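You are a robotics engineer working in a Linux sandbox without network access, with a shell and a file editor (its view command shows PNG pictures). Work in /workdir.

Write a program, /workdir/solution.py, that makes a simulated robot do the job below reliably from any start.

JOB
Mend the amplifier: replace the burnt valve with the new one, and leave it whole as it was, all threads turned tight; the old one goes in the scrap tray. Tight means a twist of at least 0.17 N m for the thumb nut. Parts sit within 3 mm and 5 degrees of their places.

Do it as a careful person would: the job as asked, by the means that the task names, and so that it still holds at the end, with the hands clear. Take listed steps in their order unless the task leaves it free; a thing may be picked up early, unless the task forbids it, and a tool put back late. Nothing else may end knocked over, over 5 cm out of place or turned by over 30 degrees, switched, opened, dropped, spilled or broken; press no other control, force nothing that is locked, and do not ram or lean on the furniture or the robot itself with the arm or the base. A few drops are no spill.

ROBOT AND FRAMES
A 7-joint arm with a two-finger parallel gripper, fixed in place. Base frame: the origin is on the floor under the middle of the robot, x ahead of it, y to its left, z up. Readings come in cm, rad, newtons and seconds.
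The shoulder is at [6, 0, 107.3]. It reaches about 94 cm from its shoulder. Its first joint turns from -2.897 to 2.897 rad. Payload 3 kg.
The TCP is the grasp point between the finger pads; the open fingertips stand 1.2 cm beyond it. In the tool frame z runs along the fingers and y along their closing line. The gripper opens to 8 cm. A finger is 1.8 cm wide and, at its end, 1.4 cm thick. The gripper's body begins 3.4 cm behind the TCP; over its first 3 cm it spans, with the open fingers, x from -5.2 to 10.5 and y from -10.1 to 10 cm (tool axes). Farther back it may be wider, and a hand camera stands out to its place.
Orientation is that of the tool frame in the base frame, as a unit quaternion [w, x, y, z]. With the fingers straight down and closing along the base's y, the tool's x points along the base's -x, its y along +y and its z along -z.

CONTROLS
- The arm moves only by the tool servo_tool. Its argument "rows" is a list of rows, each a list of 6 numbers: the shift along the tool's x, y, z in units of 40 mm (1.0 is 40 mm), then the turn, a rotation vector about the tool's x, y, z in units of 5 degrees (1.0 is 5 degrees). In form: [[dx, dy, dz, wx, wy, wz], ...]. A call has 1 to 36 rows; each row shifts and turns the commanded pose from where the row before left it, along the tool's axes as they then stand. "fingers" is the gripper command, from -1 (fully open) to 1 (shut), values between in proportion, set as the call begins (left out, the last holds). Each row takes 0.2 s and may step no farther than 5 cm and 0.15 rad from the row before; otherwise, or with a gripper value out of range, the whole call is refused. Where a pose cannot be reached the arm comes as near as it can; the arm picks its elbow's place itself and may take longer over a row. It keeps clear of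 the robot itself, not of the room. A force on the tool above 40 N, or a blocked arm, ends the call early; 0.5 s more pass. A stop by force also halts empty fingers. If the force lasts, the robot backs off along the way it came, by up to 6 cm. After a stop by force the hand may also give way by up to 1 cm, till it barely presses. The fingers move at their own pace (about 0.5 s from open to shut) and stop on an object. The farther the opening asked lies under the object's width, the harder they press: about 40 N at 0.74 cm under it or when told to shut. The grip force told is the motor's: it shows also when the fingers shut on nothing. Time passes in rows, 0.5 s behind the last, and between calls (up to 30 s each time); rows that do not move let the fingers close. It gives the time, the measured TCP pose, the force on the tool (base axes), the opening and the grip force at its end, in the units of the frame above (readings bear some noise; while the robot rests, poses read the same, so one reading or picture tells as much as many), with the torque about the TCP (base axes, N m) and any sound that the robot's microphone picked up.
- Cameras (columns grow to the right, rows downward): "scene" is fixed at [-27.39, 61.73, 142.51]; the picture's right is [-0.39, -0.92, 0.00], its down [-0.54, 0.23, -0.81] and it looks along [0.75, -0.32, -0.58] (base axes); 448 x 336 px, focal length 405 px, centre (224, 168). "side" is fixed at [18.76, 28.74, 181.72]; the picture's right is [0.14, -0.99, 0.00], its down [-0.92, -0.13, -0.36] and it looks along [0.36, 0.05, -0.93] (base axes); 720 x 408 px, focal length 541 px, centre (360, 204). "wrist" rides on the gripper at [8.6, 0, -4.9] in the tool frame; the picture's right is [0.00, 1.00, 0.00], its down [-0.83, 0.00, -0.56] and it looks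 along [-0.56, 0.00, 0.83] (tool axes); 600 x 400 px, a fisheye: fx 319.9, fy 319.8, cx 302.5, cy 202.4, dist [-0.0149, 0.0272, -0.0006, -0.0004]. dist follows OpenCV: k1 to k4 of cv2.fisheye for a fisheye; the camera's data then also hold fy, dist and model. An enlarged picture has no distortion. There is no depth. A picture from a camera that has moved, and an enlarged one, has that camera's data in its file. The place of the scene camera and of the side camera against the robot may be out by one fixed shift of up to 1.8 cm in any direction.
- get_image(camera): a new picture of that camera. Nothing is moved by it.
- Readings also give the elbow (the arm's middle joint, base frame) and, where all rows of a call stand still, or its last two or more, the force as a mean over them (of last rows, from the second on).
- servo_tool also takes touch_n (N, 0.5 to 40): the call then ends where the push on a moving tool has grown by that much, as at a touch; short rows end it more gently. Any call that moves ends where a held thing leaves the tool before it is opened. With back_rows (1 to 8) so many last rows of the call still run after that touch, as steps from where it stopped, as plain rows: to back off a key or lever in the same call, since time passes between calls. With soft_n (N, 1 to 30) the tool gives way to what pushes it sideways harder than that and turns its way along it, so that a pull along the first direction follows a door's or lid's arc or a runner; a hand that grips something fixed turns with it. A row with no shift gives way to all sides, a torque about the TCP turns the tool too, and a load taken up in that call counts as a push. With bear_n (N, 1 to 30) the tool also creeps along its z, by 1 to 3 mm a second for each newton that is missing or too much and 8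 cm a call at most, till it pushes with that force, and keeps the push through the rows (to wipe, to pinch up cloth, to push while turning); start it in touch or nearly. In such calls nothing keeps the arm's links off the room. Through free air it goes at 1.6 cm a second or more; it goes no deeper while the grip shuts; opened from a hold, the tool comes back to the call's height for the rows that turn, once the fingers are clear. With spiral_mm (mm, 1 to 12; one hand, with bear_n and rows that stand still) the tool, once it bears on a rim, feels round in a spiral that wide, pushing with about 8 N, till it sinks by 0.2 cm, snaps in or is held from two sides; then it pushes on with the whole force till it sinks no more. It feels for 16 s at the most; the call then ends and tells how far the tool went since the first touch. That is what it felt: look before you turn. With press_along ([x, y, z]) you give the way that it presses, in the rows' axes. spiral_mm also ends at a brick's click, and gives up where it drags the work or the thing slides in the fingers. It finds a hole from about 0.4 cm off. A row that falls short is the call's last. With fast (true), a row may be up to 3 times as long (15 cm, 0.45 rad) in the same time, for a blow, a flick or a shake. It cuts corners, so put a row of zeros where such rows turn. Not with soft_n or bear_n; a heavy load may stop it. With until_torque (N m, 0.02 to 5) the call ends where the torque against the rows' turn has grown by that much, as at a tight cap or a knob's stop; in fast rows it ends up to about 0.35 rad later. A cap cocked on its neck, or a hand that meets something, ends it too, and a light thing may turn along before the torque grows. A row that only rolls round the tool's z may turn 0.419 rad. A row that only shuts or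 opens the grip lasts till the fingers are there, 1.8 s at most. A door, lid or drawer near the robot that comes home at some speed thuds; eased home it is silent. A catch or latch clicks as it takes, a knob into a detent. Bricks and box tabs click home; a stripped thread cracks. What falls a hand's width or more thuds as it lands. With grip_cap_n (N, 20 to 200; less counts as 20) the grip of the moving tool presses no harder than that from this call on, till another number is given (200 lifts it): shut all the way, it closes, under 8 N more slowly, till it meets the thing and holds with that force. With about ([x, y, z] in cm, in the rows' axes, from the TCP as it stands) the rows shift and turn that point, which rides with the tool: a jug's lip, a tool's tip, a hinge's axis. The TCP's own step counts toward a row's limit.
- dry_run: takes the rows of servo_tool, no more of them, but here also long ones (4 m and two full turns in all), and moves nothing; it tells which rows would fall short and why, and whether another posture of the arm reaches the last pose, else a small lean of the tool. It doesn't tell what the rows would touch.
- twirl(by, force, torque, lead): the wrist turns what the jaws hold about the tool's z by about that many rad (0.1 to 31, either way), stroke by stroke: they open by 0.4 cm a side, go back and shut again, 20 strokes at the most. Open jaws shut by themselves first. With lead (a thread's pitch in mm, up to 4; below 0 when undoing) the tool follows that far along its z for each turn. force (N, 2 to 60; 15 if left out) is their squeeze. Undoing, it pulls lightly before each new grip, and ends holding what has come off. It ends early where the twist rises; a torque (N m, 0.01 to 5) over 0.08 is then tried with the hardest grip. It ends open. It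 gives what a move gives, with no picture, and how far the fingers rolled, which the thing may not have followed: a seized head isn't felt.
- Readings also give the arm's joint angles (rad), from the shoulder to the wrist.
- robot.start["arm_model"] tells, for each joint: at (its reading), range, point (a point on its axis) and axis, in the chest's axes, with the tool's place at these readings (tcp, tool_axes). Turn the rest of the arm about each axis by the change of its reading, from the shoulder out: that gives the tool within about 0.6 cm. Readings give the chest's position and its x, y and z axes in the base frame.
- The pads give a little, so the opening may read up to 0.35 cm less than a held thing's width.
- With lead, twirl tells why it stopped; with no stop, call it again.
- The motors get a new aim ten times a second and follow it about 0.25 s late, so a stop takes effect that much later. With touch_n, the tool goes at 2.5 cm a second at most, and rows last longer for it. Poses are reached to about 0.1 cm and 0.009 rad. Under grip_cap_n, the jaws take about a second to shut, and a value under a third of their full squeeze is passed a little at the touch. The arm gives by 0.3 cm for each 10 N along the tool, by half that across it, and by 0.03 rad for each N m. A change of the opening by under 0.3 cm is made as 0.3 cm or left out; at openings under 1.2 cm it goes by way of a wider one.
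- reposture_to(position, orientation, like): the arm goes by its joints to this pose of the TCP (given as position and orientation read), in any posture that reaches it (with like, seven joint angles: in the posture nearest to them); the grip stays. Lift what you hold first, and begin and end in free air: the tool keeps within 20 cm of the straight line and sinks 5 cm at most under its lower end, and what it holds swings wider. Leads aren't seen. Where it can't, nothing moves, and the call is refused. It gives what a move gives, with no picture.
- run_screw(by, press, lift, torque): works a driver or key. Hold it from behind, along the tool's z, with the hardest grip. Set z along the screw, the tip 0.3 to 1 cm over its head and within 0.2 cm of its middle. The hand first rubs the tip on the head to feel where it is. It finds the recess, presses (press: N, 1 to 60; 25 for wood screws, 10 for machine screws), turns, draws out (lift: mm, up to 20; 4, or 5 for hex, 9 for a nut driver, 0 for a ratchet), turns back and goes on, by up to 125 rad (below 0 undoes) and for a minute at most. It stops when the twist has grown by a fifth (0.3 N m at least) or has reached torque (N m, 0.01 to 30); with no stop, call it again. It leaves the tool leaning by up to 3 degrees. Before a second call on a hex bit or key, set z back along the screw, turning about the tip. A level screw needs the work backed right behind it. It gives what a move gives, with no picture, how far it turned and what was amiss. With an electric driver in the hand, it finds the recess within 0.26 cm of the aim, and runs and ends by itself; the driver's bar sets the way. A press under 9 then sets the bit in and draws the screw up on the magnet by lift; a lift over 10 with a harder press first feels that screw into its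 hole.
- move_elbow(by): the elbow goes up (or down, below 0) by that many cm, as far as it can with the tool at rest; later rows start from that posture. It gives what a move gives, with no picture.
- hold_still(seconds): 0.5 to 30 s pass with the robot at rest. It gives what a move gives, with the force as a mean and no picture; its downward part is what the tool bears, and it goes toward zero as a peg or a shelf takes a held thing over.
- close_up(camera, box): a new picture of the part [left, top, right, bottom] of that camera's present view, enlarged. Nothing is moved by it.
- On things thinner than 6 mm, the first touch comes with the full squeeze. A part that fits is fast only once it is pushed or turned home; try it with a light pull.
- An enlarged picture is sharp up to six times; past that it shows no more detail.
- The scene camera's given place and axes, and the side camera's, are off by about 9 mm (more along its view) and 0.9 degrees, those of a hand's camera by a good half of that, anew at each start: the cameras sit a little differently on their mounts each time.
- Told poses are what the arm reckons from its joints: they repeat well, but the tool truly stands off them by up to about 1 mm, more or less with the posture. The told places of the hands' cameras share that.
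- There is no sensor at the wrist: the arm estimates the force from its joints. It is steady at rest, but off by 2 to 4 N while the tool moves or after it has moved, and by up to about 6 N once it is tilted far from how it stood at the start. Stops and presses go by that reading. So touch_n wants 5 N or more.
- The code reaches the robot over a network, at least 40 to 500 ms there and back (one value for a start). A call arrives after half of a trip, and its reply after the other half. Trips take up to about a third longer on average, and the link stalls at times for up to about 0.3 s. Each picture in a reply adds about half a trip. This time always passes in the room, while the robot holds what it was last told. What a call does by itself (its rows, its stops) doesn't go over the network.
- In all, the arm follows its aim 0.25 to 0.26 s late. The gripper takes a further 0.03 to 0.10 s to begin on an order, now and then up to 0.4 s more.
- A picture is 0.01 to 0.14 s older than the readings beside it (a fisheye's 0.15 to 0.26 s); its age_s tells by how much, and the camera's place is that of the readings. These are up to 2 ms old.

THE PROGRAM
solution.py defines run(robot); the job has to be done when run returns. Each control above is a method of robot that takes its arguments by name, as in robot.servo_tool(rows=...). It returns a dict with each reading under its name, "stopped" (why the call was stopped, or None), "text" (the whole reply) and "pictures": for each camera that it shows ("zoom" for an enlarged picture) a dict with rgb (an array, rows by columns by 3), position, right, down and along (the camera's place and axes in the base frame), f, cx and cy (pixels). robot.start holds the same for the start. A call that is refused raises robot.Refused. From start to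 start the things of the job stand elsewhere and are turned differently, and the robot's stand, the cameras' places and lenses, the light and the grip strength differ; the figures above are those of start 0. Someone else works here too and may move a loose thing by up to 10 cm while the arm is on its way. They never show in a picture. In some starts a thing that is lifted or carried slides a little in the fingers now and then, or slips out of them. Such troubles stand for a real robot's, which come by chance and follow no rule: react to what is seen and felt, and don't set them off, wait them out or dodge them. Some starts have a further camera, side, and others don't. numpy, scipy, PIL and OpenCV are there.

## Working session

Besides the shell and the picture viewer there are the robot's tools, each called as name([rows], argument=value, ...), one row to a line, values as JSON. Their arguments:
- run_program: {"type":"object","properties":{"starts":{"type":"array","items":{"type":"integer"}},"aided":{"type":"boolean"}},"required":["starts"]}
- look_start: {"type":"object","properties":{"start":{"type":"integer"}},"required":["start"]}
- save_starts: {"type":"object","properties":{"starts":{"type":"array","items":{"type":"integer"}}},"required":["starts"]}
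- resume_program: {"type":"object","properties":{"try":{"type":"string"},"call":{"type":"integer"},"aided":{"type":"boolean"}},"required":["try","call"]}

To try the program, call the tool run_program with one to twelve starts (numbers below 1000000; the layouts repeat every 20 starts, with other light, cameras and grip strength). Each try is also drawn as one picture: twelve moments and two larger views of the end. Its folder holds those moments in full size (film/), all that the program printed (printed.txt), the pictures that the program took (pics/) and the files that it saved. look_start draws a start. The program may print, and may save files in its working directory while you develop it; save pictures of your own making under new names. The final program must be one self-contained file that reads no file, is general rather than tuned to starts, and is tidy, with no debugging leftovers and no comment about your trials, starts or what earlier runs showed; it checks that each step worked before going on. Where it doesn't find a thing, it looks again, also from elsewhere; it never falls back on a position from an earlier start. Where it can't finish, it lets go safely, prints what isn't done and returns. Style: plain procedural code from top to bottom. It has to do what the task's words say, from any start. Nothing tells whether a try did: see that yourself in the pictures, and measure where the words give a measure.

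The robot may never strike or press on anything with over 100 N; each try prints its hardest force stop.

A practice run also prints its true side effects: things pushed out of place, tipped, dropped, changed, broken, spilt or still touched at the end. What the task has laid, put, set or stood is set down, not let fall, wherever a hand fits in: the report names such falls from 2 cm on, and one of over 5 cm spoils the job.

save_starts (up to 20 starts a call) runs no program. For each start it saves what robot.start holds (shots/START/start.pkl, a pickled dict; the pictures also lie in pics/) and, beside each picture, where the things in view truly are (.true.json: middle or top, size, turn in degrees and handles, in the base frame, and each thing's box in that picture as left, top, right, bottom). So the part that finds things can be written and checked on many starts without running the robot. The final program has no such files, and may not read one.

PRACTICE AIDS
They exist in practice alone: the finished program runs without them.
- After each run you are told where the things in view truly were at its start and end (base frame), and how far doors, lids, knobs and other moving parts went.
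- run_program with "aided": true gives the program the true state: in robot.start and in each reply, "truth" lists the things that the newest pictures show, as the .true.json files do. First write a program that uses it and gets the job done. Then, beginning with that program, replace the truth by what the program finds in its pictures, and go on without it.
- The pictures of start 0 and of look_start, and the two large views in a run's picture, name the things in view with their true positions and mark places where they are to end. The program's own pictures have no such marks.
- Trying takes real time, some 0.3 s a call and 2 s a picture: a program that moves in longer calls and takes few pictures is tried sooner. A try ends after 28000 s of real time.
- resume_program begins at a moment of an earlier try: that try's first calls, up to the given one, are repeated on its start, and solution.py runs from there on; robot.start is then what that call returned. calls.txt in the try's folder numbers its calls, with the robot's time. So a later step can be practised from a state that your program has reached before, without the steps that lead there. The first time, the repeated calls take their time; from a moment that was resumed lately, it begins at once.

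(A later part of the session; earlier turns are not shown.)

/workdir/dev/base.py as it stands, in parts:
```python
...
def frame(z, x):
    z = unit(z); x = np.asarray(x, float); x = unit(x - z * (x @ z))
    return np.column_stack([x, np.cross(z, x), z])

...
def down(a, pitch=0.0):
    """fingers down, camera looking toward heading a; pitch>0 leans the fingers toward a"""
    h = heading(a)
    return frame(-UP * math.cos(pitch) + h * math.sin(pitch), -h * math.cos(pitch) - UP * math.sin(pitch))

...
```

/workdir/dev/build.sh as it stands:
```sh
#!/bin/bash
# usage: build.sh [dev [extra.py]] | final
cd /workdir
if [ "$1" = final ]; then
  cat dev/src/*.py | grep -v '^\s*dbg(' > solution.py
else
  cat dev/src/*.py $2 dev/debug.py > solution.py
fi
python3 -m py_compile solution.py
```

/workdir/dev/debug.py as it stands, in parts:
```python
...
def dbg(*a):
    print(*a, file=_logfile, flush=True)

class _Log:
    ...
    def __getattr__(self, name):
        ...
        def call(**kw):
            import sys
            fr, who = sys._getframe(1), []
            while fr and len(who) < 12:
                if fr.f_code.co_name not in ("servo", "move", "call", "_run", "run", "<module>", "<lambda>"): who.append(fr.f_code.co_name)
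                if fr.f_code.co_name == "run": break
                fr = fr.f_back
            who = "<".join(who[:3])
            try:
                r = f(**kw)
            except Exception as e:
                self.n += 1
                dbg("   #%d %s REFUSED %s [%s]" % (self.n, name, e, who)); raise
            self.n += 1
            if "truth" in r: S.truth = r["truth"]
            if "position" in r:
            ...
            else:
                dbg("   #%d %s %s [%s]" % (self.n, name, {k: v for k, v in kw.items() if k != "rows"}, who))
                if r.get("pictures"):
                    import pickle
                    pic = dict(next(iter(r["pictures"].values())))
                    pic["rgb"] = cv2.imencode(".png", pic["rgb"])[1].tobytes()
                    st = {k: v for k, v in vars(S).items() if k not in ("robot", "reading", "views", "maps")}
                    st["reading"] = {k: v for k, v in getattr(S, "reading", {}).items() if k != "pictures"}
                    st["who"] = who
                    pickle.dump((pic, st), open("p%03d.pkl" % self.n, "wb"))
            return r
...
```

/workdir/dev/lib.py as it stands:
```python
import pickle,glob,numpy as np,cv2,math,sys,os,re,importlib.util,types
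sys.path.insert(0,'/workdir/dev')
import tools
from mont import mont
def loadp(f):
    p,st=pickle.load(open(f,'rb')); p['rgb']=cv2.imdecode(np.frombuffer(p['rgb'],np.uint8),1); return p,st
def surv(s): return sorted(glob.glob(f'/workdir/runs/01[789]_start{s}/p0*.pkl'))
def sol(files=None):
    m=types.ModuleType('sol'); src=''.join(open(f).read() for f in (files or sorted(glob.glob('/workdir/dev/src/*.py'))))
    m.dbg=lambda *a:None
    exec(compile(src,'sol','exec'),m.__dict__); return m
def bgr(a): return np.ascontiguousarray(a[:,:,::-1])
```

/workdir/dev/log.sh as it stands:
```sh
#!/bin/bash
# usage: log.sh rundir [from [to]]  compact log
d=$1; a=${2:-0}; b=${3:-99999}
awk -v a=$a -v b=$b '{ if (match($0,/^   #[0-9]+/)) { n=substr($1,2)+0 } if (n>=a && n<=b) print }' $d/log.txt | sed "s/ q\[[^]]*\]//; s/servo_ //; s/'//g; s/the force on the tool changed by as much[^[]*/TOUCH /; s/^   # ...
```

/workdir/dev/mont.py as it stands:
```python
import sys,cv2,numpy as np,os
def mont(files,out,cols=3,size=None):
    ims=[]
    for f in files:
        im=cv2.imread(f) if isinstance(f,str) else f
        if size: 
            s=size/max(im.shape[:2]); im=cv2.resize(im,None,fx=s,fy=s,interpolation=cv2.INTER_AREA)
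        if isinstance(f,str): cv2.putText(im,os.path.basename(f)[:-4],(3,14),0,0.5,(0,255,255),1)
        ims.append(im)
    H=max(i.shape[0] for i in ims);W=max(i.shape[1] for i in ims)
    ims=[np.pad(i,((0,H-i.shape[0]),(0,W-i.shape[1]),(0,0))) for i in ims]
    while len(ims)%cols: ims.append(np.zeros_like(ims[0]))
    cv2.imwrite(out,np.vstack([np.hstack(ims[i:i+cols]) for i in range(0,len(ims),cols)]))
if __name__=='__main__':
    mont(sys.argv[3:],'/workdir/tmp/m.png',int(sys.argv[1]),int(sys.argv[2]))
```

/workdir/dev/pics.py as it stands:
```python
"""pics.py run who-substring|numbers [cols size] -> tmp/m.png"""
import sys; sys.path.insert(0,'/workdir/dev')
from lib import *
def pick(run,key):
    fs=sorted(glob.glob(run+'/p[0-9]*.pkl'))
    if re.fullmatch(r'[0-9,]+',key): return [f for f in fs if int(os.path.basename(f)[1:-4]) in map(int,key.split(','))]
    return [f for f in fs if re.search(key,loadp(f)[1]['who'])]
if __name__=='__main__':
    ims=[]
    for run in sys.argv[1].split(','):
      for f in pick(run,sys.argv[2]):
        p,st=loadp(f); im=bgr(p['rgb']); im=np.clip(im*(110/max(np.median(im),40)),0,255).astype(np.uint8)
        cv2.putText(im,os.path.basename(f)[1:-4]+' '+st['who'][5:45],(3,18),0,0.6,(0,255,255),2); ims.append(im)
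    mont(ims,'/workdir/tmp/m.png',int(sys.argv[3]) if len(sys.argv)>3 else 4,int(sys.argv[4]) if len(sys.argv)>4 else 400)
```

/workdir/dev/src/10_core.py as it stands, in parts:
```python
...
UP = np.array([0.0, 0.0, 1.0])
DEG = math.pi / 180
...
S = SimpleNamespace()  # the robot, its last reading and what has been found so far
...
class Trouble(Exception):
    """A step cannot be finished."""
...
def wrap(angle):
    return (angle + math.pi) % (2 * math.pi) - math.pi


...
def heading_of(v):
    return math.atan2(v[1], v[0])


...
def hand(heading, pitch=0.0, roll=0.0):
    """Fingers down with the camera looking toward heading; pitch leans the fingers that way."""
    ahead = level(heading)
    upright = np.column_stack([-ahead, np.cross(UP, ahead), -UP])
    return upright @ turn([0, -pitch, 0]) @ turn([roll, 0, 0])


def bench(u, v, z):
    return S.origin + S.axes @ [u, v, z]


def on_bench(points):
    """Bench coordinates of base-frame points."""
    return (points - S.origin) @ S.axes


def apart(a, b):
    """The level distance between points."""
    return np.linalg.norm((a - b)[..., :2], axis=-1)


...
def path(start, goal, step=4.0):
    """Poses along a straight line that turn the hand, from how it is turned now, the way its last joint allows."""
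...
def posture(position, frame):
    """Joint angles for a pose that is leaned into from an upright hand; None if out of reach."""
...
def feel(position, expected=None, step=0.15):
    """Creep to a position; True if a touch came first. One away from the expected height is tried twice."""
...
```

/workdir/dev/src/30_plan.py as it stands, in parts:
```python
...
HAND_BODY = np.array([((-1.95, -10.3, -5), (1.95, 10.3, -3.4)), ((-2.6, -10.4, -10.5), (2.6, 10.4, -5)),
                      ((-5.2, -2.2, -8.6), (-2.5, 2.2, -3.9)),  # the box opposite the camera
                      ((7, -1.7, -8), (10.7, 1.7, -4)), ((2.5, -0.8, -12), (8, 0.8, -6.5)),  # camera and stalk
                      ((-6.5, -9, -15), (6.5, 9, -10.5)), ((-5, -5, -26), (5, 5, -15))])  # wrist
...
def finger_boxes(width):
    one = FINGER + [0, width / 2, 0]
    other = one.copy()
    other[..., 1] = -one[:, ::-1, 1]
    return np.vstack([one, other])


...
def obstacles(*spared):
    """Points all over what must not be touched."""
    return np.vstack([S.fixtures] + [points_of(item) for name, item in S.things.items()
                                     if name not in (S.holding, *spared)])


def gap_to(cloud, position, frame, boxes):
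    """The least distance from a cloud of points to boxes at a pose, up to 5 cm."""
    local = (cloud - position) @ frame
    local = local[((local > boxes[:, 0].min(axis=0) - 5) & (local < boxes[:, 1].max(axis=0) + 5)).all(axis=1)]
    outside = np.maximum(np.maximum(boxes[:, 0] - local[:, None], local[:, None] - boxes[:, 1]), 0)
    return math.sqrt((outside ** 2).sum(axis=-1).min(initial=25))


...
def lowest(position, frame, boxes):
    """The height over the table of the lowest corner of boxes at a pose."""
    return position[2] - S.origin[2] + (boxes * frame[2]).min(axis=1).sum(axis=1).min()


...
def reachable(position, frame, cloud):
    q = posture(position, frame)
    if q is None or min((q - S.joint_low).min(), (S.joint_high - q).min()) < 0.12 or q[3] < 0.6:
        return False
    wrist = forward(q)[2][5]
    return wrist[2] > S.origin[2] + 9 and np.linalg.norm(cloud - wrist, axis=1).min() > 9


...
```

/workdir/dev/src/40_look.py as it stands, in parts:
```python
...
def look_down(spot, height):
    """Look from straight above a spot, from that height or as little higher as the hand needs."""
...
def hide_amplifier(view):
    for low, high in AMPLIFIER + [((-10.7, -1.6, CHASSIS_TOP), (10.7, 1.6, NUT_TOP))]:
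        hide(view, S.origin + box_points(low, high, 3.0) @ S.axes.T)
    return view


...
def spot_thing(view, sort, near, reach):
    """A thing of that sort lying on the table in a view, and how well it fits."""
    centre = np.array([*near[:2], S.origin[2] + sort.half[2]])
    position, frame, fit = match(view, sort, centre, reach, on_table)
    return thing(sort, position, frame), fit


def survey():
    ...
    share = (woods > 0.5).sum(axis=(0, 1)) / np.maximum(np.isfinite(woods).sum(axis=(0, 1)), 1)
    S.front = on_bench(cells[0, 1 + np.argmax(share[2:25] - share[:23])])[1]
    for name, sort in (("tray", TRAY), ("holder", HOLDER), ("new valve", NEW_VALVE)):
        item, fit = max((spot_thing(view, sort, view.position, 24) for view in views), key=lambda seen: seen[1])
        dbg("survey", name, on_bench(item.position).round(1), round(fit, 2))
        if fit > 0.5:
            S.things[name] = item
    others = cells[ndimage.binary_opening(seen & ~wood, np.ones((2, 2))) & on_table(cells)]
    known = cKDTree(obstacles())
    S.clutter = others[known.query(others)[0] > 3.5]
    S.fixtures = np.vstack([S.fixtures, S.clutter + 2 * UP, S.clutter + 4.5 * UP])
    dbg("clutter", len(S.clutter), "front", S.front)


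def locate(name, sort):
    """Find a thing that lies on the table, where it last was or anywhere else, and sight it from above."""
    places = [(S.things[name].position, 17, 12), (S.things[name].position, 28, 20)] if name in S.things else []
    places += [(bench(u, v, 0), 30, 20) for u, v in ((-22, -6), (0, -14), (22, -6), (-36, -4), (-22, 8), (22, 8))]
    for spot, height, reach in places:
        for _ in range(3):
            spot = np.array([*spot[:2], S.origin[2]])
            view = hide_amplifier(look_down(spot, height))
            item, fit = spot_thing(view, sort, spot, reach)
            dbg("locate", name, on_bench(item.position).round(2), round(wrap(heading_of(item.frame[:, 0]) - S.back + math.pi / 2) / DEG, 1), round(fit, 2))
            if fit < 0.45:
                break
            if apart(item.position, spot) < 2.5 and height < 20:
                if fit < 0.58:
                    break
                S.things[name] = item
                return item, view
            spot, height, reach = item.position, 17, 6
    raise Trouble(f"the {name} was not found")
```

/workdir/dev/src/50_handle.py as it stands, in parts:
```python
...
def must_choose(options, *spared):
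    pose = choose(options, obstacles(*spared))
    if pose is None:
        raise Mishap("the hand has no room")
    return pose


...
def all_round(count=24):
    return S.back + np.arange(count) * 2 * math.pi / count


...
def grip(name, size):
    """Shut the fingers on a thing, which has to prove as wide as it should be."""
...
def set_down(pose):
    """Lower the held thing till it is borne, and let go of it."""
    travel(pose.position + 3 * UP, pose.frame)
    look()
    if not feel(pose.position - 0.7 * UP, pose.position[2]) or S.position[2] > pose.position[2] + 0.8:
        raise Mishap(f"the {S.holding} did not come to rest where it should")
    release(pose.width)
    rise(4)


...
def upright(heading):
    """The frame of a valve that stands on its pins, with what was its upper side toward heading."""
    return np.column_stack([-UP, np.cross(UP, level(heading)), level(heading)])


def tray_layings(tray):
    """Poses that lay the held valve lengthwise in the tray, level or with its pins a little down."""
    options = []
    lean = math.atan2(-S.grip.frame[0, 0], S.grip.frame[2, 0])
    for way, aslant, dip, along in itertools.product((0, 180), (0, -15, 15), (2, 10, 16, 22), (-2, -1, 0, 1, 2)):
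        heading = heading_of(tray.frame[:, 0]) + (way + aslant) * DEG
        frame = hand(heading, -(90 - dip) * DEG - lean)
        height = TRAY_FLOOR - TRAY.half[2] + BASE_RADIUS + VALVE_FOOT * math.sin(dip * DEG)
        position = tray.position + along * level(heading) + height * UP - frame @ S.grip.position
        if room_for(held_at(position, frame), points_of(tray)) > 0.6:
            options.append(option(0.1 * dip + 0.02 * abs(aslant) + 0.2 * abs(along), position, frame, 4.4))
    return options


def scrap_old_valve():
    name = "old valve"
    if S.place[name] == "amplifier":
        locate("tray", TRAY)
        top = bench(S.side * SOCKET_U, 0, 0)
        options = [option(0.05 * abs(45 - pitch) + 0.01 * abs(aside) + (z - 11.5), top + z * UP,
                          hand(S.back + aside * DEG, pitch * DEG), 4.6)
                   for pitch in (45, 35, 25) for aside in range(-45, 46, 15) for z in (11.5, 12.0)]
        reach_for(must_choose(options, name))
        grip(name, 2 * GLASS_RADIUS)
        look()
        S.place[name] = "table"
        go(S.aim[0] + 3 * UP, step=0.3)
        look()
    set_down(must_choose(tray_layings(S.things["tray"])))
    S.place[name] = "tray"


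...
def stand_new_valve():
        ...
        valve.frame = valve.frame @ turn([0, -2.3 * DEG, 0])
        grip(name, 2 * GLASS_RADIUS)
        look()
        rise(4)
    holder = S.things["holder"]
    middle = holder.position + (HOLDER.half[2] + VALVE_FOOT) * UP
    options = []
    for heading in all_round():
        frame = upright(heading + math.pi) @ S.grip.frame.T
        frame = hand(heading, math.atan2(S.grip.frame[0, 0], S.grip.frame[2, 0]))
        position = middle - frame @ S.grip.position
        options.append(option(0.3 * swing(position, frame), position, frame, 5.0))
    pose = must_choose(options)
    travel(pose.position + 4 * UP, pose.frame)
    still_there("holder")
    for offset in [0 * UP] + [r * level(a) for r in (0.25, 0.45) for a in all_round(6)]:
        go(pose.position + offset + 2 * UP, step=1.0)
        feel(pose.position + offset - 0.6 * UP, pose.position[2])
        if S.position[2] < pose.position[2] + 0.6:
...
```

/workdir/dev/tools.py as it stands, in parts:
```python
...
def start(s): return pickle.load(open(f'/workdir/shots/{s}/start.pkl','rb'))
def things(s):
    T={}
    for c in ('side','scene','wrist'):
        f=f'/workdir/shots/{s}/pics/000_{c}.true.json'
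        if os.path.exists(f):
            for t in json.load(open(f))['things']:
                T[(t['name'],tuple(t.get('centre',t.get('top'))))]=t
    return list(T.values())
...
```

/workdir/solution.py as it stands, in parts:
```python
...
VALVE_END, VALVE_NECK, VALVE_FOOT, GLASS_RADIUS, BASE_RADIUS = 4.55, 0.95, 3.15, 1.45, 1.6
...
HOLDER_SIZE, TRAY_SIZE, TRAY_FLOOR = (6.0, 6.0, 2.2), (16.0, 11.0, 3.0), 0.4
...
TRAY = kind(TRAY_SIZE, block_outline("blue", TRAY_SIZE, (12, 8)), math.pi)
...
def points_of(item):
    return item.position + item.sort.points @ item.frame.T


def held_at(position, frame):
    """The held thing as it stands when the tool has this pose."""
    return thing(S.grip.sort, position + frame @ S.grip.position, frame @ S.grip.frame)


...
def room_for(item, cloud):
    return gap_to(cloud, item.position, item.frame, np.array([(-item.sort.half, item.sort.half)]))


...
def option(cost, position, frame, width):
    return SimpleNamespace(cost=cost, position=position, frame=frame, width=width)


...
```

View /workdir/tmp/m.png

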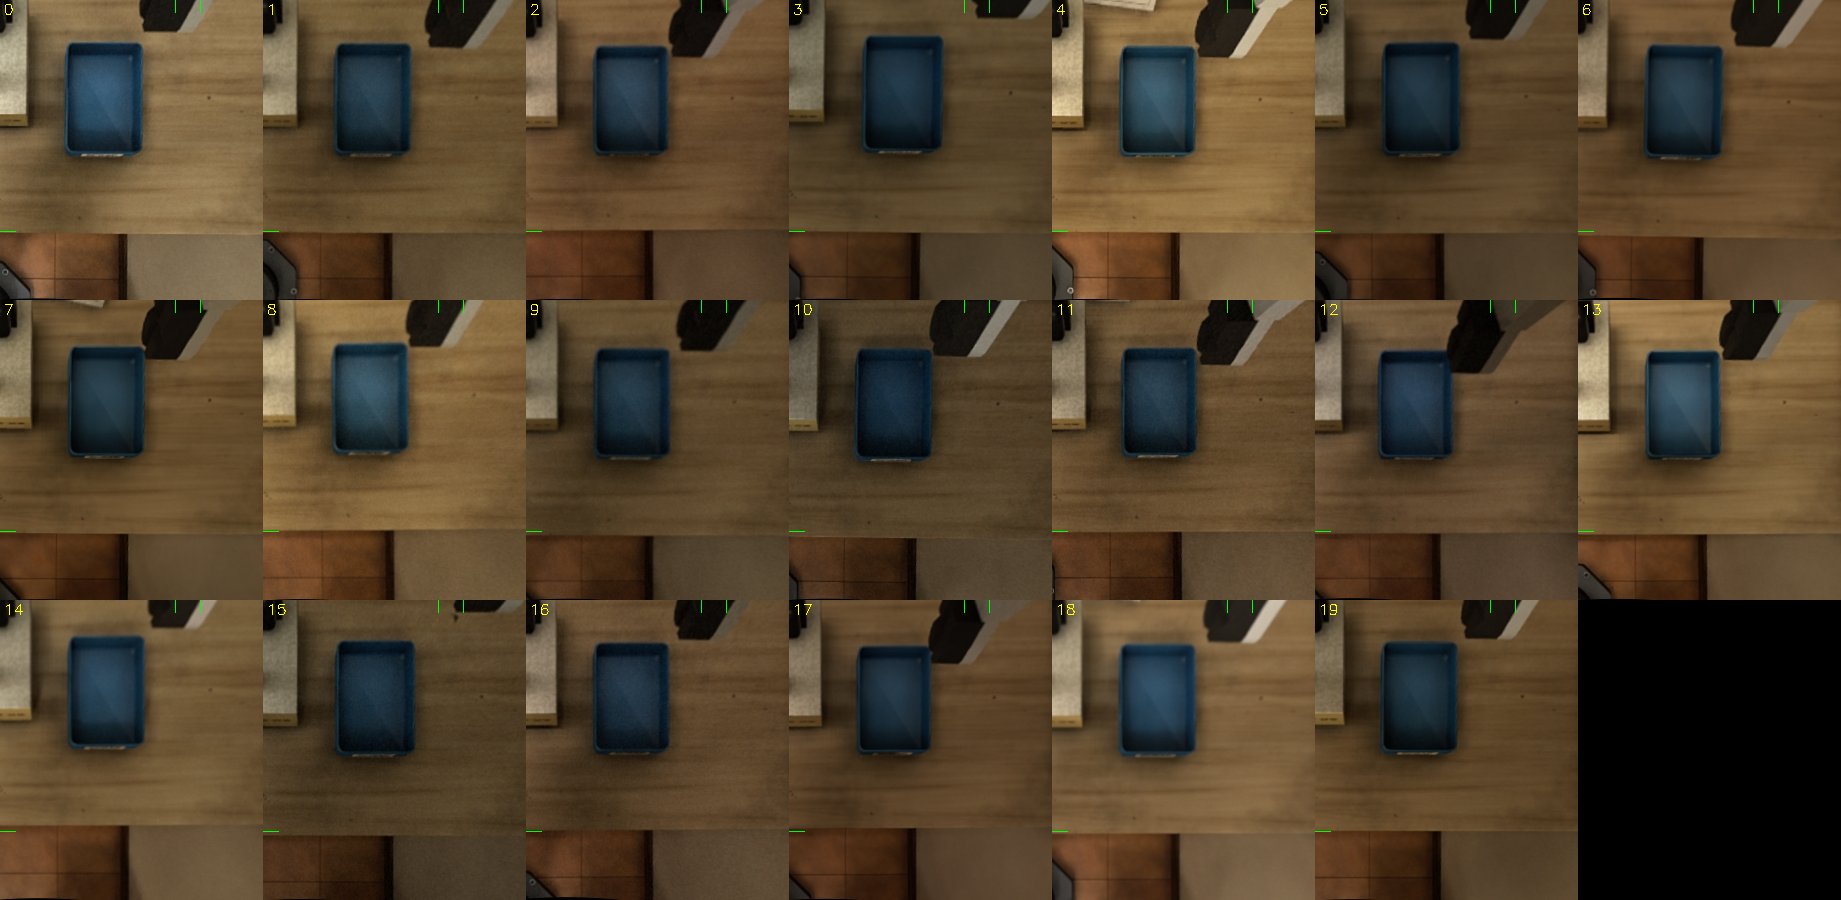

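```bash
cd /workdir && python3 - <<'E'
p='dev/src/40_look.py'; s=open(p).read()
a=s.index('def locate(')
s=s[:a]+'''def locate(name, sort):
    """Find a thing that lies on the table, where it last was or anywhere else, and sight it from above."""
    close = 28 if sort.half[0] > 6 else 17
    places = [(S.things[name].position, close, 12), (S.things[name].position, 30, 20)] if name in S.things else []
    places += [(bench(u, v, 0), 30, 20) for u, v in ((-22, -6), (0, -14), (22, -6), (-36, -4), (-22, 8), (22, 8))]
    for spot, height, reach in places:
        for _ in range(3):
            spot = np.array([*spot[:2], S.origin[2]])
            view = hide_amplifier(look_down(spot, height))
            item, fit = spot_thing(view, sort, spot, reach)
            dbg("locate", name, on_bench(item.position).round(2), round(wrap(heading_of(item.frame[:, 0]) - S.back + math.pi / 2) / DEG, 1), round(fit, 2))
            if fit < 0.45:
                break
            if apart(item.position, spot) < 2.5 and height == close:
                if fit < 0.58:
                    break
                S.things[name] = item
                return item, view
            spot, height, reach = item.position, close, 6
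    raise Trouble(f"the {name} was not found")
'''
open(p,'w').write(s)
p='dev/debug.py'; s=open(p).read()
s=s.replace('''            who = "<".join(who[:3])''','''            full = "<".join(who); who = "<".join([w for w in who if w not in ("go", "carry_out", "look_past")][:3])''').replace('st["who"] = who','st["who"] = full')
open(p,'w').write(s)
p='dev/pics.py'; s=open(p).read()
s=s.replace("st['who'][5:45]","st['who'].replace('look_past<','').replace('<carry_out','')[5:50]")
open(p,'w').write(s)
E
dev/build.sh dev && echo ok
```

```text
ok
```

run_program(starts=[0], aided=true)

```text
start 0: the program ran to its end; ended at 648 s after 156 calls; force stops 0; side effects: burnt valve is still touched; picture: runs/025_start0/film.png
truly, at the start (base frame, cm): retainer bar middle [53.3, 39.8, 88.4], turned -45.0 degrees; valve middle [50.7, 42.3, 83.2], turned -45.0 degrees; valve middle [25.7, 62.0, 75.5], turned 104.0 degrees; thumb nut middle [46.7, 46.3, 89.5], turned -45.0 degrees; thumb nut middle [59.8, 33.3, 89.5], turned -45.0 degrees; burnt valve middle [55.8, 37.3, 83.2], turned -45.0 degrees; scrap tray top [70.9, 20.7, 74.4], turned -45.0 degrees
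truly, at the end (base frame, cm): retainer bar middle [68.8, 1.7, 74.5], turned -45.0 degrees; valve middle [50.7, 42.3, 83.2], turned -45.0 degrees; valve middle [25.7, 62.0, 75.5], turned 104.0 degrees; thumb nut middle [35.6, 36.3, 74.6], turned -136.0 degrees; thumb nut middle [49.0, 24.3, 74.6], turned -91.0 degrees; burnt valve middle [55.7, 37.2, 98.1], turned -45.0 degrees; scrap tray top [70.9, 20.7, 74.4], turned -45.0 degrees; valve amplifier middle [55.6, 42.1, 82.1], turned -45.0 degrees; scrap tray middle [70.9, 20.7, 75.5], turned -45.0 degrees; amplifier leaflet middle [78.9, 60.9, 87.3], turned -36.0 degrees; valve holder middle [32.8, 54.7, 75.1], turned -45.0 degrees
the hand has no room; trying again
the hand has no room; trying again
the hand has no room; trying again
the hand has no room; trying again
not done: scrap_old_valve the hand has no room
```

```bash
cd /workdir; d=$(ls -d runs/* | tail -1); W=150 dev/log.sh $d 145 400 | grep -v 'hold_s\|get_image\|move_e\|\[travel'
```

```text
#146 632s {rows: 15,touch_n: 6} -> [3.54,-0.09,12.02] F[1.5,0.1,1.4] Mz0.01 w4.61 g0 [feel<reach_for<scrap_old_valve]
#147 634s {rows: 1,fingers: 1.0} -> [3.54,-0.09,12.03] F[1.8,0.8,1.5] Mz0.00 w2.81 g40 [fingers<grip<scrap_old_valve]
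#150 639s {rows: 10} -> [3.55,-0.03,15.08] F[1.4,0.1,-2.0] Mz-0.09 w2.81 g40 pop [scrap_old_valve]
!!! mishap the hand has no room
#153 643s {rows: 3} -> [3.61,-0.13,17.98] F[2.2,0.1,-0.8] Mz-0.04 w2.81 g40 []
=== step scrap_old_valve ()
!!! mishap the hand has no room
#154 645s {rows: 3} -> [3.58,-0.13,20.95] F[1.7,-1.1,-2.0] Mz0.06 w2.81 g40 []
=== step scrap_old_valve ()
!!! mishap the hand has no room
#155 646s {rows: 3} -> [3.52,-0.13,24.0] F[1.7,0.2,-2.1] Mz-0.06 w2.81 g40 []
=== step scrap_old_valve ()
!!! mishap the hand has no room
#156 648s {rows: 3} -> [3.5,-0.14,26.99] F[1.2,-0.3,-1.9] Mz0.01 w2.81 g40 []
```

```bash
cd /workdir && cat > tmp/t7.py <<'E'
import sys; sys.path.insert(0,'dev')
from lib import *
m=sol(); globals().update({k:v for k,v in vars(m).items() if not k.startswith('__')})
p,st=loadp('runs/025_start0/p152.pkl'); vars(S).update(st)
print(S.grip.position,S.grip.frame[:,0])
cloud=obstacles()
O=tray_layings(S.things['tray']); print(len(O))
for o in O[::7]:
    P,R=o.position,o.frame
    q=posture(P,R)
    print(on_bench(P).round(1),(R[:,2]@S.axes).round(2),[float(round(gap_to(cloud,P,R,b[None]),1)) for b in np.vstack([HAND_BODY,finger_boxes(4.4)])],round(lowest(P,R,HAND_BODY),1),reachable(P,R,cloud),None if q is None else q.round(2))
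E
python3 tmp/t7.py 2>&1 | grep -v Warn
```

```text
[ 1.13713286 -0.          2.64897598] [ 0.42195795 -0.00108883  0.90661475]
120
[26.  -0.1  2.3] [-0.   -0.89 -0.45] [0.0, 0.0, 0.0, 5.0, 3.4, 0.0, 0.0, 1.2, 0.7, 0.2, 0.2] -0.6 False None
[26.   1.8  3.1] [-0.   -0.82 -0.57] [0.5, 0.6, 0.0, 5.0, 5.0, 0.0, 0.0, 1.2, 0.7, 0.2, 0.2] 1.1 False None
[26.   3.8  3.7] [-0.   -0.76 -0.66] [0.7, 0.6, 1.9, 5.0, 5.0, 0.0, 0.0, 1.2, 0.9, 0.3, 0.9] 2.4 False None
[26.5  0.8  2.3] [-0.23 -0.86 -0.45] [0.0, 0.0, 0.0, 5.0, 3.7, 0.0, 0.0, 0.5, 0.2, 0.3, 0.0] -0.6 False None
[27.   2.7  3.1] [-0.21 -0.79 -0.57] [0.5, 0.9, 0.0, 5.0, 5.0, 0.0, 0.0, 0.2, 0.4, 0.7, 0.0] 1.1 False None
[26.2 -0.4  4.3] [-0.18 -0.66 -0.73] [1.0, 2.4, 0.9, 5.0, 5.0, 1.4, 0.0, 0.7, 0.5, 0.1, 0.5] 3.6 False None
[25.3  1.8  2.3] [ 0.23 -0.86 -0.45] [0.0, 0.0, 0.0, 5.0, 4.5, 0.0, 0.0, 1.0, 0.0, 0.0, 0.4] -0.6 False None
[24.8  3.7  3.1] [ 0.21 -0.79 -0.57] [0.0, 0.0, 0.7, 5.0, 5.0, 0.0, 0.0, 0.5, 0.0, 0.5, 0.3] 1.1 False None
[25.6  0.6  4.3] [ 0.18 -0.66 -0.73] [0.2, 0.0, 0.6, 5.0, 5.0, 0.0, 0.0, 1.2, 1.2, 0.0, 0.0] 3.6 False None
[26.  -4.9  2.3] [ 0.    0.89 -0.45] [0.0, 1.0, 0.4, 5.0, 4.5, 0.3, 5.0, 0.2, 0.6, 1.2, 0.6] -0.6 False None
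[26.  -1.7  3.7] [ 0.    0.76 -0.66] [0.4, 2.0, 0.1, 5.0, 5.0, 4.8, 5.0, 0.2, 0.2, 1.2, 0.9] 2.4 False [-0.4   1.05  0.58  1.98 -0.54 -0.38 -3.58]
[26.  -3.6  4.3] [ 0.    0.68 -0.73] [2.2, 3.2, 1.2, 5.0, 5.0, 5.0, 5.0, 0.2, 0.2, 1.2, 1.2] 3.6 False [-0.4   0.95  0.57  2.06 -0.46 -0.3  -3.61]
[24.7 -5.7  2.3] [ 0.23  0.86 -0.45] [0.0, 0.9, 0.6, 5.0, 4.6, 1.9, 5.0, 0.2, 0.0, 0.5, 0.0] -0.6 False None
[25.5 -2.7  3.7] [ 0.2   0.73 -0.66] [0.0, 0.5, 0.0, 5.0, 5.0, 4.7, 5.0, 0.0, 0.0, 1.3, 0.5] 2.4 False None
[25.1 -4.5  4.3] [ 0.18  0.66 -0.73] [0.8, 2.4, 1.3, 5.0, 5.0, 5.0, 5.0, 0.0, 0.7, 1.0, 1.2] 3.6 False [-0.11  0.84  0.38  2.15 -0.09 -0.5  -3.53]
[26.2 -1.8  3.1] [-0.21  0.79 -0.57] [0.0, 0.9, 0.0, 5.0, 4.4, 2.9, 5.0, 0.3, 0.2, 0.9, 0.2] 1.1 False None
[26.7 -3.6  3.7] [-0.19  0.73 -0.66] [1.5, 2.1, 0.0, 5.0, 5.0, 4.7, 5.0, 0.7, 0.5, 0.4, 0.2] 2.4 False None
[27.2 -5.5  4.3] [-0.18  0.66 -0.73] [2.5, 3.3, 2.0, 5.0, 5.0, 5.0, 5.0, 0.8, 1.2, 0.2, 1.4] 3.6 False None
```

```bash
cd /workdir && cat > tmp/t7.py <<'E'
import sys; sys.path.insert(0,'dev')
from lib import *
m=sol(); globals().update({k:v for k,v in vars(m).items() if not k.startswith('__')})
p,st=loadp('runs/025_start0/p152.pkl'); vars(S).update(st)
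print(on_bench(S.shoulder), on_bench(S.clutter).round()[:,:2].astype(int).tolist()[::4])
top=bench(3.6,0,0); cloud=obstacles('old valve')
for pitch in (45,35):
  for a in (-45,-30,-15,0,15,30,45):
    for z in (12,):
        P,R=top+z*UP,hand(S.back+a*DEG,pitch*DEG); q=posture(P,R)
        print(pitch,a,z,[float(round(gap_to(cloud,P,R,b[None]),1)) for b in np.vstack([HAND_BODY,finger_boxes(4.6)])],reachable(P,R,cloud),reachable(P+8*UP,R,cloud),None if q is None else q.round(2))
E
python3 tmp/t7.py 2>&1 | grep -v Warn; grep '#14[5-7]' runs/025_start0/log.txt | sed 's/.* q/q/'
```

```text
[ -5.17991975 -61.52450374  33.31143055] [[-60, 6], [-60, 11], [-60, 15], [-59, 7], [-59, 11], [-59, 15], [-58, 6], [-58, 10], [-58, 14], [-57, -10], [-57, 10], [-57, 14], [-56, -14], [-56, 9], [-56, 13], [-55, 6], [-55, 10], [-55, 14], [-54, 7], [-54, 11], [-54, 15], [-52, -10], [-51, -10], [25, -3], [25, 1], [26, -4], [26, 0], [27, -5], [27, -1], [27, 3], [28, -2], [28, 2]]
45 -45 12 [0.0, 0.1, 3.7, 2.6, 2.7, 0.7, 5.0, 2.2, 0.2, 1.9, 3.2] False False None
45 -30 12 [0.0, 0.0, 3.5, 4.1, 4.1, 3.2, 5.0, 1.8, 0.0, 1.2, 2.1] True False [ 1.52  0.77 -0.88  2.31 -0.19 -0.38  0.94]
45 -15 12 [0.0, 1.1, 3.3, 5.0, 5.0, 5.0, 5.0, 1.8, 0.2, 1.2, 0.8] False True [ 0.99  0.59 -0.35  2.33 -0.02 -0.52  0.28]
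45 0 12 [0.6, 1.7, 3.0, 5.0, 5.0, 5.0, 5.0, 1.9, 0.8, 1.4, 0.3] False True [ 0.27  0.59  0.36  2.33 -0.02 -0.51 -0.27]
45 15 12 [0.0, 0.6, 2.8, 5.0, 5.0, 5.0, 5.0, 1.7, 0.9, 1.3, 0.0] True True [-0.26  0.79  0.92  2.31  0.25 -0.37 -1.04]
45 30 12 [0.0, 0.0, 2.6, 4.1, 4.9, 5.0, 5.0, 1.7, 1.5, 1.5, 0.0] True True [ 0.4   0.47  0.24  2.09  1.66  0.39 -2.27]
45 45 12 [0.0, 0.0, 2.5, 2.6, 3.5, 4.2, 5.0, 2.0, 2.7, 2.2, 0.3] True True [ 0.35  0.49  0.22  2.07  1.34  0.57 -2.22]
35 -45 12 [0.1, 0.9, 2.9, 2.9, 3.0, 1.5, 5.0, 2.2, 0.4, 2.0, 3.0] True True [ 0.88  0.47 -0.27  2.11 -1.26  0.25  1.85]
35 -30 12 [0.0, 0.3, 2.9, 4.5, 4.3, 3.6, 5.0, 1.8, 0.2, 1.3, 1.9] True True [ 1.28  0.59 -0.69  2.25 -0.5  -0.16  1.03]
35 -15 12 [0.0, 1.4, 3.0, 5.0, 5.0, 5.0, 5.0, 1.7, 0.3, 1.2, 0.7] True True [ 0.91  0.51 -0.28  2.3  -0.12 -0.25  0.31]
35 0 12 [0.2, 1.2, 3.0, 5.0, 5.0, 5.0, 5.0, 1.9, 0.8, 1.4, 0.3] True True [ 0.34  0.51  0.32  2.3   0.14 -0.25 -0.36]
35 15 12 [0.0, 0.3, 3.0, 5.0, 5.0, 5.0, 5.0, 1.7, 0.9, 1.3, 0.0] True True [-0.    0.59  0.71  2.24  0.6  -0.14 -1.15]
35 30 12 [0.0, 0.0, 3.1, 5.0, 4.5, 5.0, 5.0, 1.7, 1.3, 1.4, 0.0] True True [ 0.43  0.47  0.24  2.11  1.25  0.28 -1.86]
35 45 12 [0.0, 0.0, 3.3, 4.1, 3.1, 4.4, 5.0, 2.0, 2.5, 2.2, 0.6] True True [ 0.37  0.48  0.24  2.08  1.04  0.46 -1.93]
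q[0.68, 0.35, -0.04, 2.15, -0.72, 0.36, 1.28]   [travel<reach_for<scrap_old_valve]
q[0.72, 0.45, -0.1, 2.13, -0.8, 0.29, 1.37]   [feel<reach_for<scrap_old_valve]
q[0.72, 0.45, -0.1, 2.13, -0.8, 0.29, 1.37]   [fingers<grip<scrap_old_valve]
```

```bash
cd /workdir && python3 - <<'E'
p='dev/src/50_handle.py'; s=open(p).read()
s=s.replace('''        options = [option(0.05 * abs(45 - pitch) + 0.01 * abs(aside) + (z - 11.5), top + z * UP,
                          hand(S.back + aside * DEG, pitch * DEG), 4.6)
                   for pitch in (45, 35, 25) for aside in range(-45, 46, 15) for z in (11.5, 12.0)]
''','''        options = [option(0.1 * (45 - pitch) + 0.5 * (z - 11.5), top + z * UP,
                          hand(S.back + aside * DEG, pitch * DEG), 4.2)
                   for pitch in (45, 40, 35, 30, 25) for aside in range(-60, 61, 10) for z in (11.5, 12.0, 12.4)]
''')
a=s.index('def tray_layings'); b=s.index('def scrap_old_valve')
s=s[:a]+'''def grip_lean():
    """The pitch of the hand at which the held valve stands upright."""
    return math.atan2(S.grip.frame[0, 0], S.grip.frame[2, 0])


def tray_layings(tray):
    """Poses that lay the held valve in the tray, level or with its pins a little down."""
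    options, walls = [], points_of(tray)
    for heading, dip, along in itertools.product(all_round(), (2, 10, 16, 22, 28), (-3, -1.5, 0, 1.5, 3)):
        frame = hand(heading, grip_lean() - (90 - dip) * DEG)
        height = TRAY_FLOOR - TRAY.half[2] + BASE_RADIUS + VALVE_FOOT * math.sin(dip * DEG)
        position = tray.position + along * tray.frame[:, 0] + height * UP - frame @ S.grip.position
        room = room_for(held_at(position, frame), walls)
        if room > 0.8:
            options.append(option(0.1 * dip + 1.5 / room, position, frame, 4.2))
    return options


'''+s[b:]
s=s.replace('''        frame = upright(heading + math.pi) @ S.grip.frame.T
        frame = hand(heading, math.atan2(S.grip.frame[0, 0], S.grip.frame[2, 0]))
''','''        frame = hand(heading, grip_lean())
''')
open(p,'w').write(s)
p='dev/src/40_look.py'; s=open(p).read()
a=s.index('    known = cKDTree'); b=s.index('    dbg("clutter"')
s=s[:a]+'''    for item in S.things.values():
        others = others[(abs((others - item.position) @ item.frame) > item.sort.half + 3.5).any(axis=1)]
    others = others[cKDTree(S.fixtures).query(others)[0] > 3.5]
    S.fixtures = np.vstack([S.fixtures, others + 2 * UP, others + 4.5 * UP])
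'''+s[b:]
s=s.replace('len(S.clutter)','len(others), on_bench(others)[:, 0].max(initial=-99).round()')
open(p,'w').write(s)
E
cat >> dev/debug.py <<'E'

# resume support: the state is saved before each top-level step
import pickle as _pk, sys as _sys
_SORTS = {k: v for k, v in globals().items() if isinstance(v, SimpleNamespace) and hasattr(v, "outline")}
_carry_out, _depth, _index = carry_out, [0], [0]
def carry_out(step, *a):
    if _depth[0] == 0:
        _index[0] += 1
        if "RESUME" in globals():
            st = _pk.loads(RESUME)
            if _index[0] < st["index"]: return
            if _index[0] == st["index"]:
                vars(S).update(st["S"]); S.robot.n = st["n"]
                for it in list(S.things.values()) + ([S.grip] if hasattr(S, "grip") else []):
                    it.sort = [v for v in _SORTS.values() if np.allclose(v.half, it.sort.half) and v.outline[0].colour == it.sort.outline[0].colour][0]
        _pk.dump({"index": _index[0], "n": S.robot.n, "S": {k: v for k, v in vars(S).items() if k not in ("robot", "reading")}}, open("state_%02d.pkl" % _index[0], "wb"))
        dbg("=== STATE", _index[0], "call", S.robot.n)
    _depth[0] += 1
    try:
        return _carry_out(step, *a)
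    finally:
        _depth[0] -= 1
if "RESUME" in globals():
    read_arm_model = lambda start: None
    _run0 = run
    def run(robot):
        robot.start.setdefault("pictures", {})
        robot.start["pictures"] = {"wrist": {"position": [0, 0, 0]}}
        _run0(robot)
E
cat > dev/resume.sh <<'E'
#!/bin/bash
# usage: resume.sh rundir stateindex [extra.py] -> builds solution.py that resumes there; prints the call number
cd /workdir
python3 - "$1" "$2" <<'P'
import sys,pickle,base64,zlib
b=open('%s/state_%02d.pkl'%(sys.argv[1],int(sys.argv[2])),'rb').read()
open('tmp/resume.py','w').write('\nimport base64, zlib\nRESUME = zlib.decompress(base64.b64decode(%r))\n'%base64.b64encode(zlib.compress(b)))
print('call',pickle.loads(b)['n'])
P
cat dev/src/*.py $3 tmp/resume.py dev/debug.py > solution.py; python3 -m py_compile solution.py
E
chmod +x dev/resume.sh
cat > tmp/t7.py <<'E'
import sys,time; sys.path.insert(0,'dev')
from lib import *
m=sol(); globals().update({k:v for k,v in vars(m).items() if not k.startswith('__')})
p,st=loadp('runs/025_start0/p152.pkl'); vars(S).update(st)
S.fixtures=S.fixtures[:-2*len(S.clutter)]
t=time.time(); o=must_choose(tray_layings(S.things['tray'])); print(time.time()-t,o.cost,on_bench(o.position),o.frame[:,2]@S.axes,posture(o.position,o.frame))
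E
python3 tmp/t7.py; dev/build.sh dev
```

```text
0.34132862091064453 4.2347630037682364 [27.31521868 -4.76005798  4.33990502] [-0.34126536  0.59108895 -0.7308569 ] [-0.06804408  0.74952558  0.26970058  1.85738865  1.15920054  0.56056252
  0.92345639]
```

run_program(starts=[0,1], aided=true)

```text
start 0: the program ran to its end; ended at 717 s after 184 calls; force stops 0; side effects: burnt valve is still touched; picture: runs/026_start0/film.png
truly, at the start (base frame, cm): retainer bar middle [53.3, 39.8, 88.4], turned -45.0 degrees; valve middle [50.7, 42.3, 83.2], turned -45.0 degrees; valve middle [25.7, 62.0, 75.5], turned 104.0 degrees; thumb nut middle [46.7, 46.3, 89.5], turned -45.0 degrees; thumb nut middle [59.8, 33.3, 89.5], turned -45.0 degrees; burnt valve middle [55.8, 37.3, 83.2], turned -45.0 degrees; scrap tray top [70.9, 20.7, 74.4], turned -45.0 degrees
truly, at the end (base frame, cm): retainer bar middle [67.4, 3.0, 74.5], turned -45.0 degrees; valve middle [50.7, 42.3, 83.2], turned -45.0 degrees; valve middle [25.7, 62.0, 75.5], turned 104.0 degrees; thumb nut middle [37.0, 34.9, 74.6], turned -136.0 degrees; thumb nut middle [49.0, 24.2, 74.6], turned -90.0 degrees; burnt valve middle [71.0, 20.7, 79.8], turned -8.0 degrees; scrap tray top [70.9, 20.7, 74.4], turned -45.0 degrees; scrap tray middle [70.9, 20.7, 75.5], turned -45.0 degrees; valve amplifier middle [55.6, 42.1, 82.1], turned -45.0 degrees; amplifier leaflet middle [78.9, 60.9, 87.3], turned -36.0 degrees
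the old valve did not come to rest where it should; trying again
the old valve did not come to rest where it should; trying again
the old valve did not come to rest where it should; trying again
the old valve did not come to rest where it should; trying again
not done: scrap_old_valve the old valve did not come to rest where it should

start 1: the program ran to its end; ended at 672 s after 181 calls; force stops 0; side effects: burnt valve is still touched; picture: runs/026_start1/film.png
truly, at the start (base frame, cm): retainer bar middle [32.7, -46.2, 88.4], turned -135.0 degrees; valve middle [35.3, -43.6, 83.2], turned -135.0 degrees; valve middle [36.6, -25.4, 75.5], turned -147.0 degrees; thumb nut middle [39.2, -39.7, 89.5], turned -135.0 degrees; thumb nut middle [26.2, -52.7, 89.5], turned -135.0 degrees; burnt valve middle [30.2, -48.7, 83.2], turned -135.0 degrees; scrap tray top [13.6, -63.9, 74.4], turned -135.0 degrees; valve amplifier middle [35.1, -48.5, 82.1], turned -135.0 degrees
truly, at the end (base frame, cm): retainer bar middle [1.7, -54.7, 74.5], turned -135.0 degrees; valve middle [35.3, -43.6, 83.2], turned -135.0 degrees; valve middle [36.6, -25.4, 75.5], turned -147.0 degrees; thumb nut middle [64.5, -24.2, 74.6], turned 0.0 degrees; thumb nut middle [15.9, -43.3, 74.6], turned -150.0 degrees; burnt valve middle [13.8, -63.9, 79.7], turned 89.0 degrees; scrap tray top [13.6, -63.9, 74.4], turned -135.0 degrees; scrap tray middle [13.6, -63.9, 75.5], turned -135.0 degrees; valve amplifier middle [35.1, -48.5, 82.1], turned -135.0 degrees
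the old valve did not come to rest where it should; trying again
the old valve did not come to rest where it should; trying again
the old valve did not come to rest where it should; trying again
the old valve did not come to rest where it should; trying again
not done: scrap_old_valve the old valve did not come to rest where it should
```

```bash
cd /workdir; d=$(ls -d runs/*start0 | tail -1); W=150 dev/log.sh $d 145 400 | grep -v 'hold_s\|get_image\|move_e\|\[travel'
```

```text
#145 630s {rows: 1,fingers: -0.05} -> [19.75,-1.24,20.52] F[1.0,-0.2,2.2] Mz-0.13 w4.23 g0 [fingers<reach_for<scrap_old_valve]
#148 641s {rows: 16,touch_n: 6} -> [3.56,-0.02,12.44] F[0.4,-0.9,1.5] Mz0.05 w4.23 g0 [feel<reach_for<scrap_old_valve]
#149 643s {rows: 1,fingers: 1.0} -> [3.56,-0.02,12.45] F[0.3,-0.8,1.6] Mz0.03 w2.73 g40 [fingers<grip<scrap_old_valve]
#152 648s {rows: 10} -> [3.59,-0.05,15.43] F[0.8,0.6,-1.9] Mz-0.02 w2.73 g40 pop [scrap_old_valve]
#161 670s {rows: 25,touch_n: 6} -> [25.97,1.83,4.74] F[0.1,-0.7,1.6] Mz0.05 w2.73 g40 stopped in row 25: TOUCH [feel<set_down<scrap_old_valve]
#162 672s {rows: 3,touch_n: 6} -> [25.95,1.92,4.53] F[0.9,0.2,5.6] Mz0.06 w2.73 g40 [feel<set_down<scrap_old_valve]
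!!! mishap the old valve did not come to rest where it should
#163 674s {rows: 3} -> [26.06,1.91,7.32] F[-0.5,0.0,-0.9] Mz0.01 w2.70 g40 []
=== step scrap_old_valve ()
#169 686s {rows: 25,touch_n: 6} -> [25.96,1.98,4.56] F[0.3,0.2,4.8] Mz0.12 w2.70 g40 [feel<set_down<scrap_old_valve]
!!! mishap the old valve did not come to rest where it should
#170 688s {rows: 3} -> [26.01,2.0,7.27] F[-0.4,-0.4,-1.6] Mz0.03 w2.70 g40 []
=== step scrap_old_valve ()
#176 700s {rows: 25,touch_n: 6} -> [26.01,1.93,4.56] F[-0.5,-0.2,3.5] Mz0.05 w2.70 g40 [feel<set_down<scrap_old_valve]
!!! mishap the old valve did not come to rest where it should
#177 702s {rows: 3} -> [25.99,1.96,7.41] F[0.1,-0.4,-1.2] Mz-0.01 w2.70 g40 []
=== step scrap_old_valve ()
#183 715s {rows: 25,touch_n: 6} -> [25.99,1.97,4.53] F[0.6,-1.4,3.6] Mz0.11 w2.70 g40 [feel<set_down<scrap_old_valve]
!!! mishap the old valve did not come to rest where it should
#184 716s {rows: 3} -> [26.01,2.02,7.3] F[-0.7,-0.7,-1.6] Mz-0.02 w2.70 g40 []
```

```bash
cd /workdir && python3 - <<'E'
p='dev/src/50_handle.py'; s=open(p).read()
s=s.replace('''    if not feel(pose.position - 0.7 * UP, pose.position[2]) or S.position[2] > pose.position[2] + 0.8:
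''','''    feel(pose.position - 0.7 * UP, pose.position[2])
    if S.position[2] > pose.position[2] + 0.8:
''')
open(p,'w').write(s)
E
grep 'STATE\|=== step' runs/026_start0/log.txt | tail -8; dev/resume.sh runs/026_start0 9
```

```text
=== step take_bar_off ()
=== STATE 8 call 136
=== step find_burnt_valve ()
=== STATE 9 call 140
=== step scrap_old_valve ()
=== step scrap_old_valve ()
=== step scrap_old_valve ()
=== step scrap_old_valve ()
call 140
```

resume_program(try="runs/026_start0", call=140, aided=true)

```text
start 0: the program ran to its end; ended at 1307 s after 188 calls; force stops 0; side effects: none; picture: runs/027_start0/film.png
truly, at the start (base frame, cm): retainer bar middle [53.3, 39.8, 88.4], turned -45.0 degrees; valve middle [50.7, 42.3, 83.2], turned -45.0 degrees; valve middle [25.7, 62.0, 75.5], turned 104.0 degrees; thumb nut middle [46.7, 46.3, 89.5], turned -45.0 degrees; thumb nut middle [59.8, 33.3, 89.5], turned -45.0 degrees; burnt valve middle [55.8, 37.3, 83.2], turned -45.0 degrees; scrap tray top [70.9, 20.7, 74.4], turned -45.0 degrees
truly, at the end (base frame, cm): retainer bar middle [53.1, 39.8, 88.4], turned -45.0 degrees; valve middle [50.7, 42.3, 83.2], turned -45.0 degrees; valve middle [55.7, 37.2, 83.2], turned 44.0 degrees; thumb nut middle [46.7, 46.3, 89.5], turned 137.0 degrees; thumb nut middle [59.7, 33.3, 89.5], turned -104.0 degrees; burnt valve middle [71.1, 20.7, 75.9], turned -47.0 degrees; scrap tray top [70.9, 20.7, 74.4], turned -45.0 degrees; valve amplifier middle [55.5, 42.1, 82.1], turned -45.0 degrees; scrap tray middle [70.9, 20.7, 75.5], turned -45.0 degrees; amplifier leaflet middle [78.9, 60.9, 87.3], turned -36.0 degrees; valve holder middle [32.8, 54.7, 75.1], turned -45.0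 degrees
```

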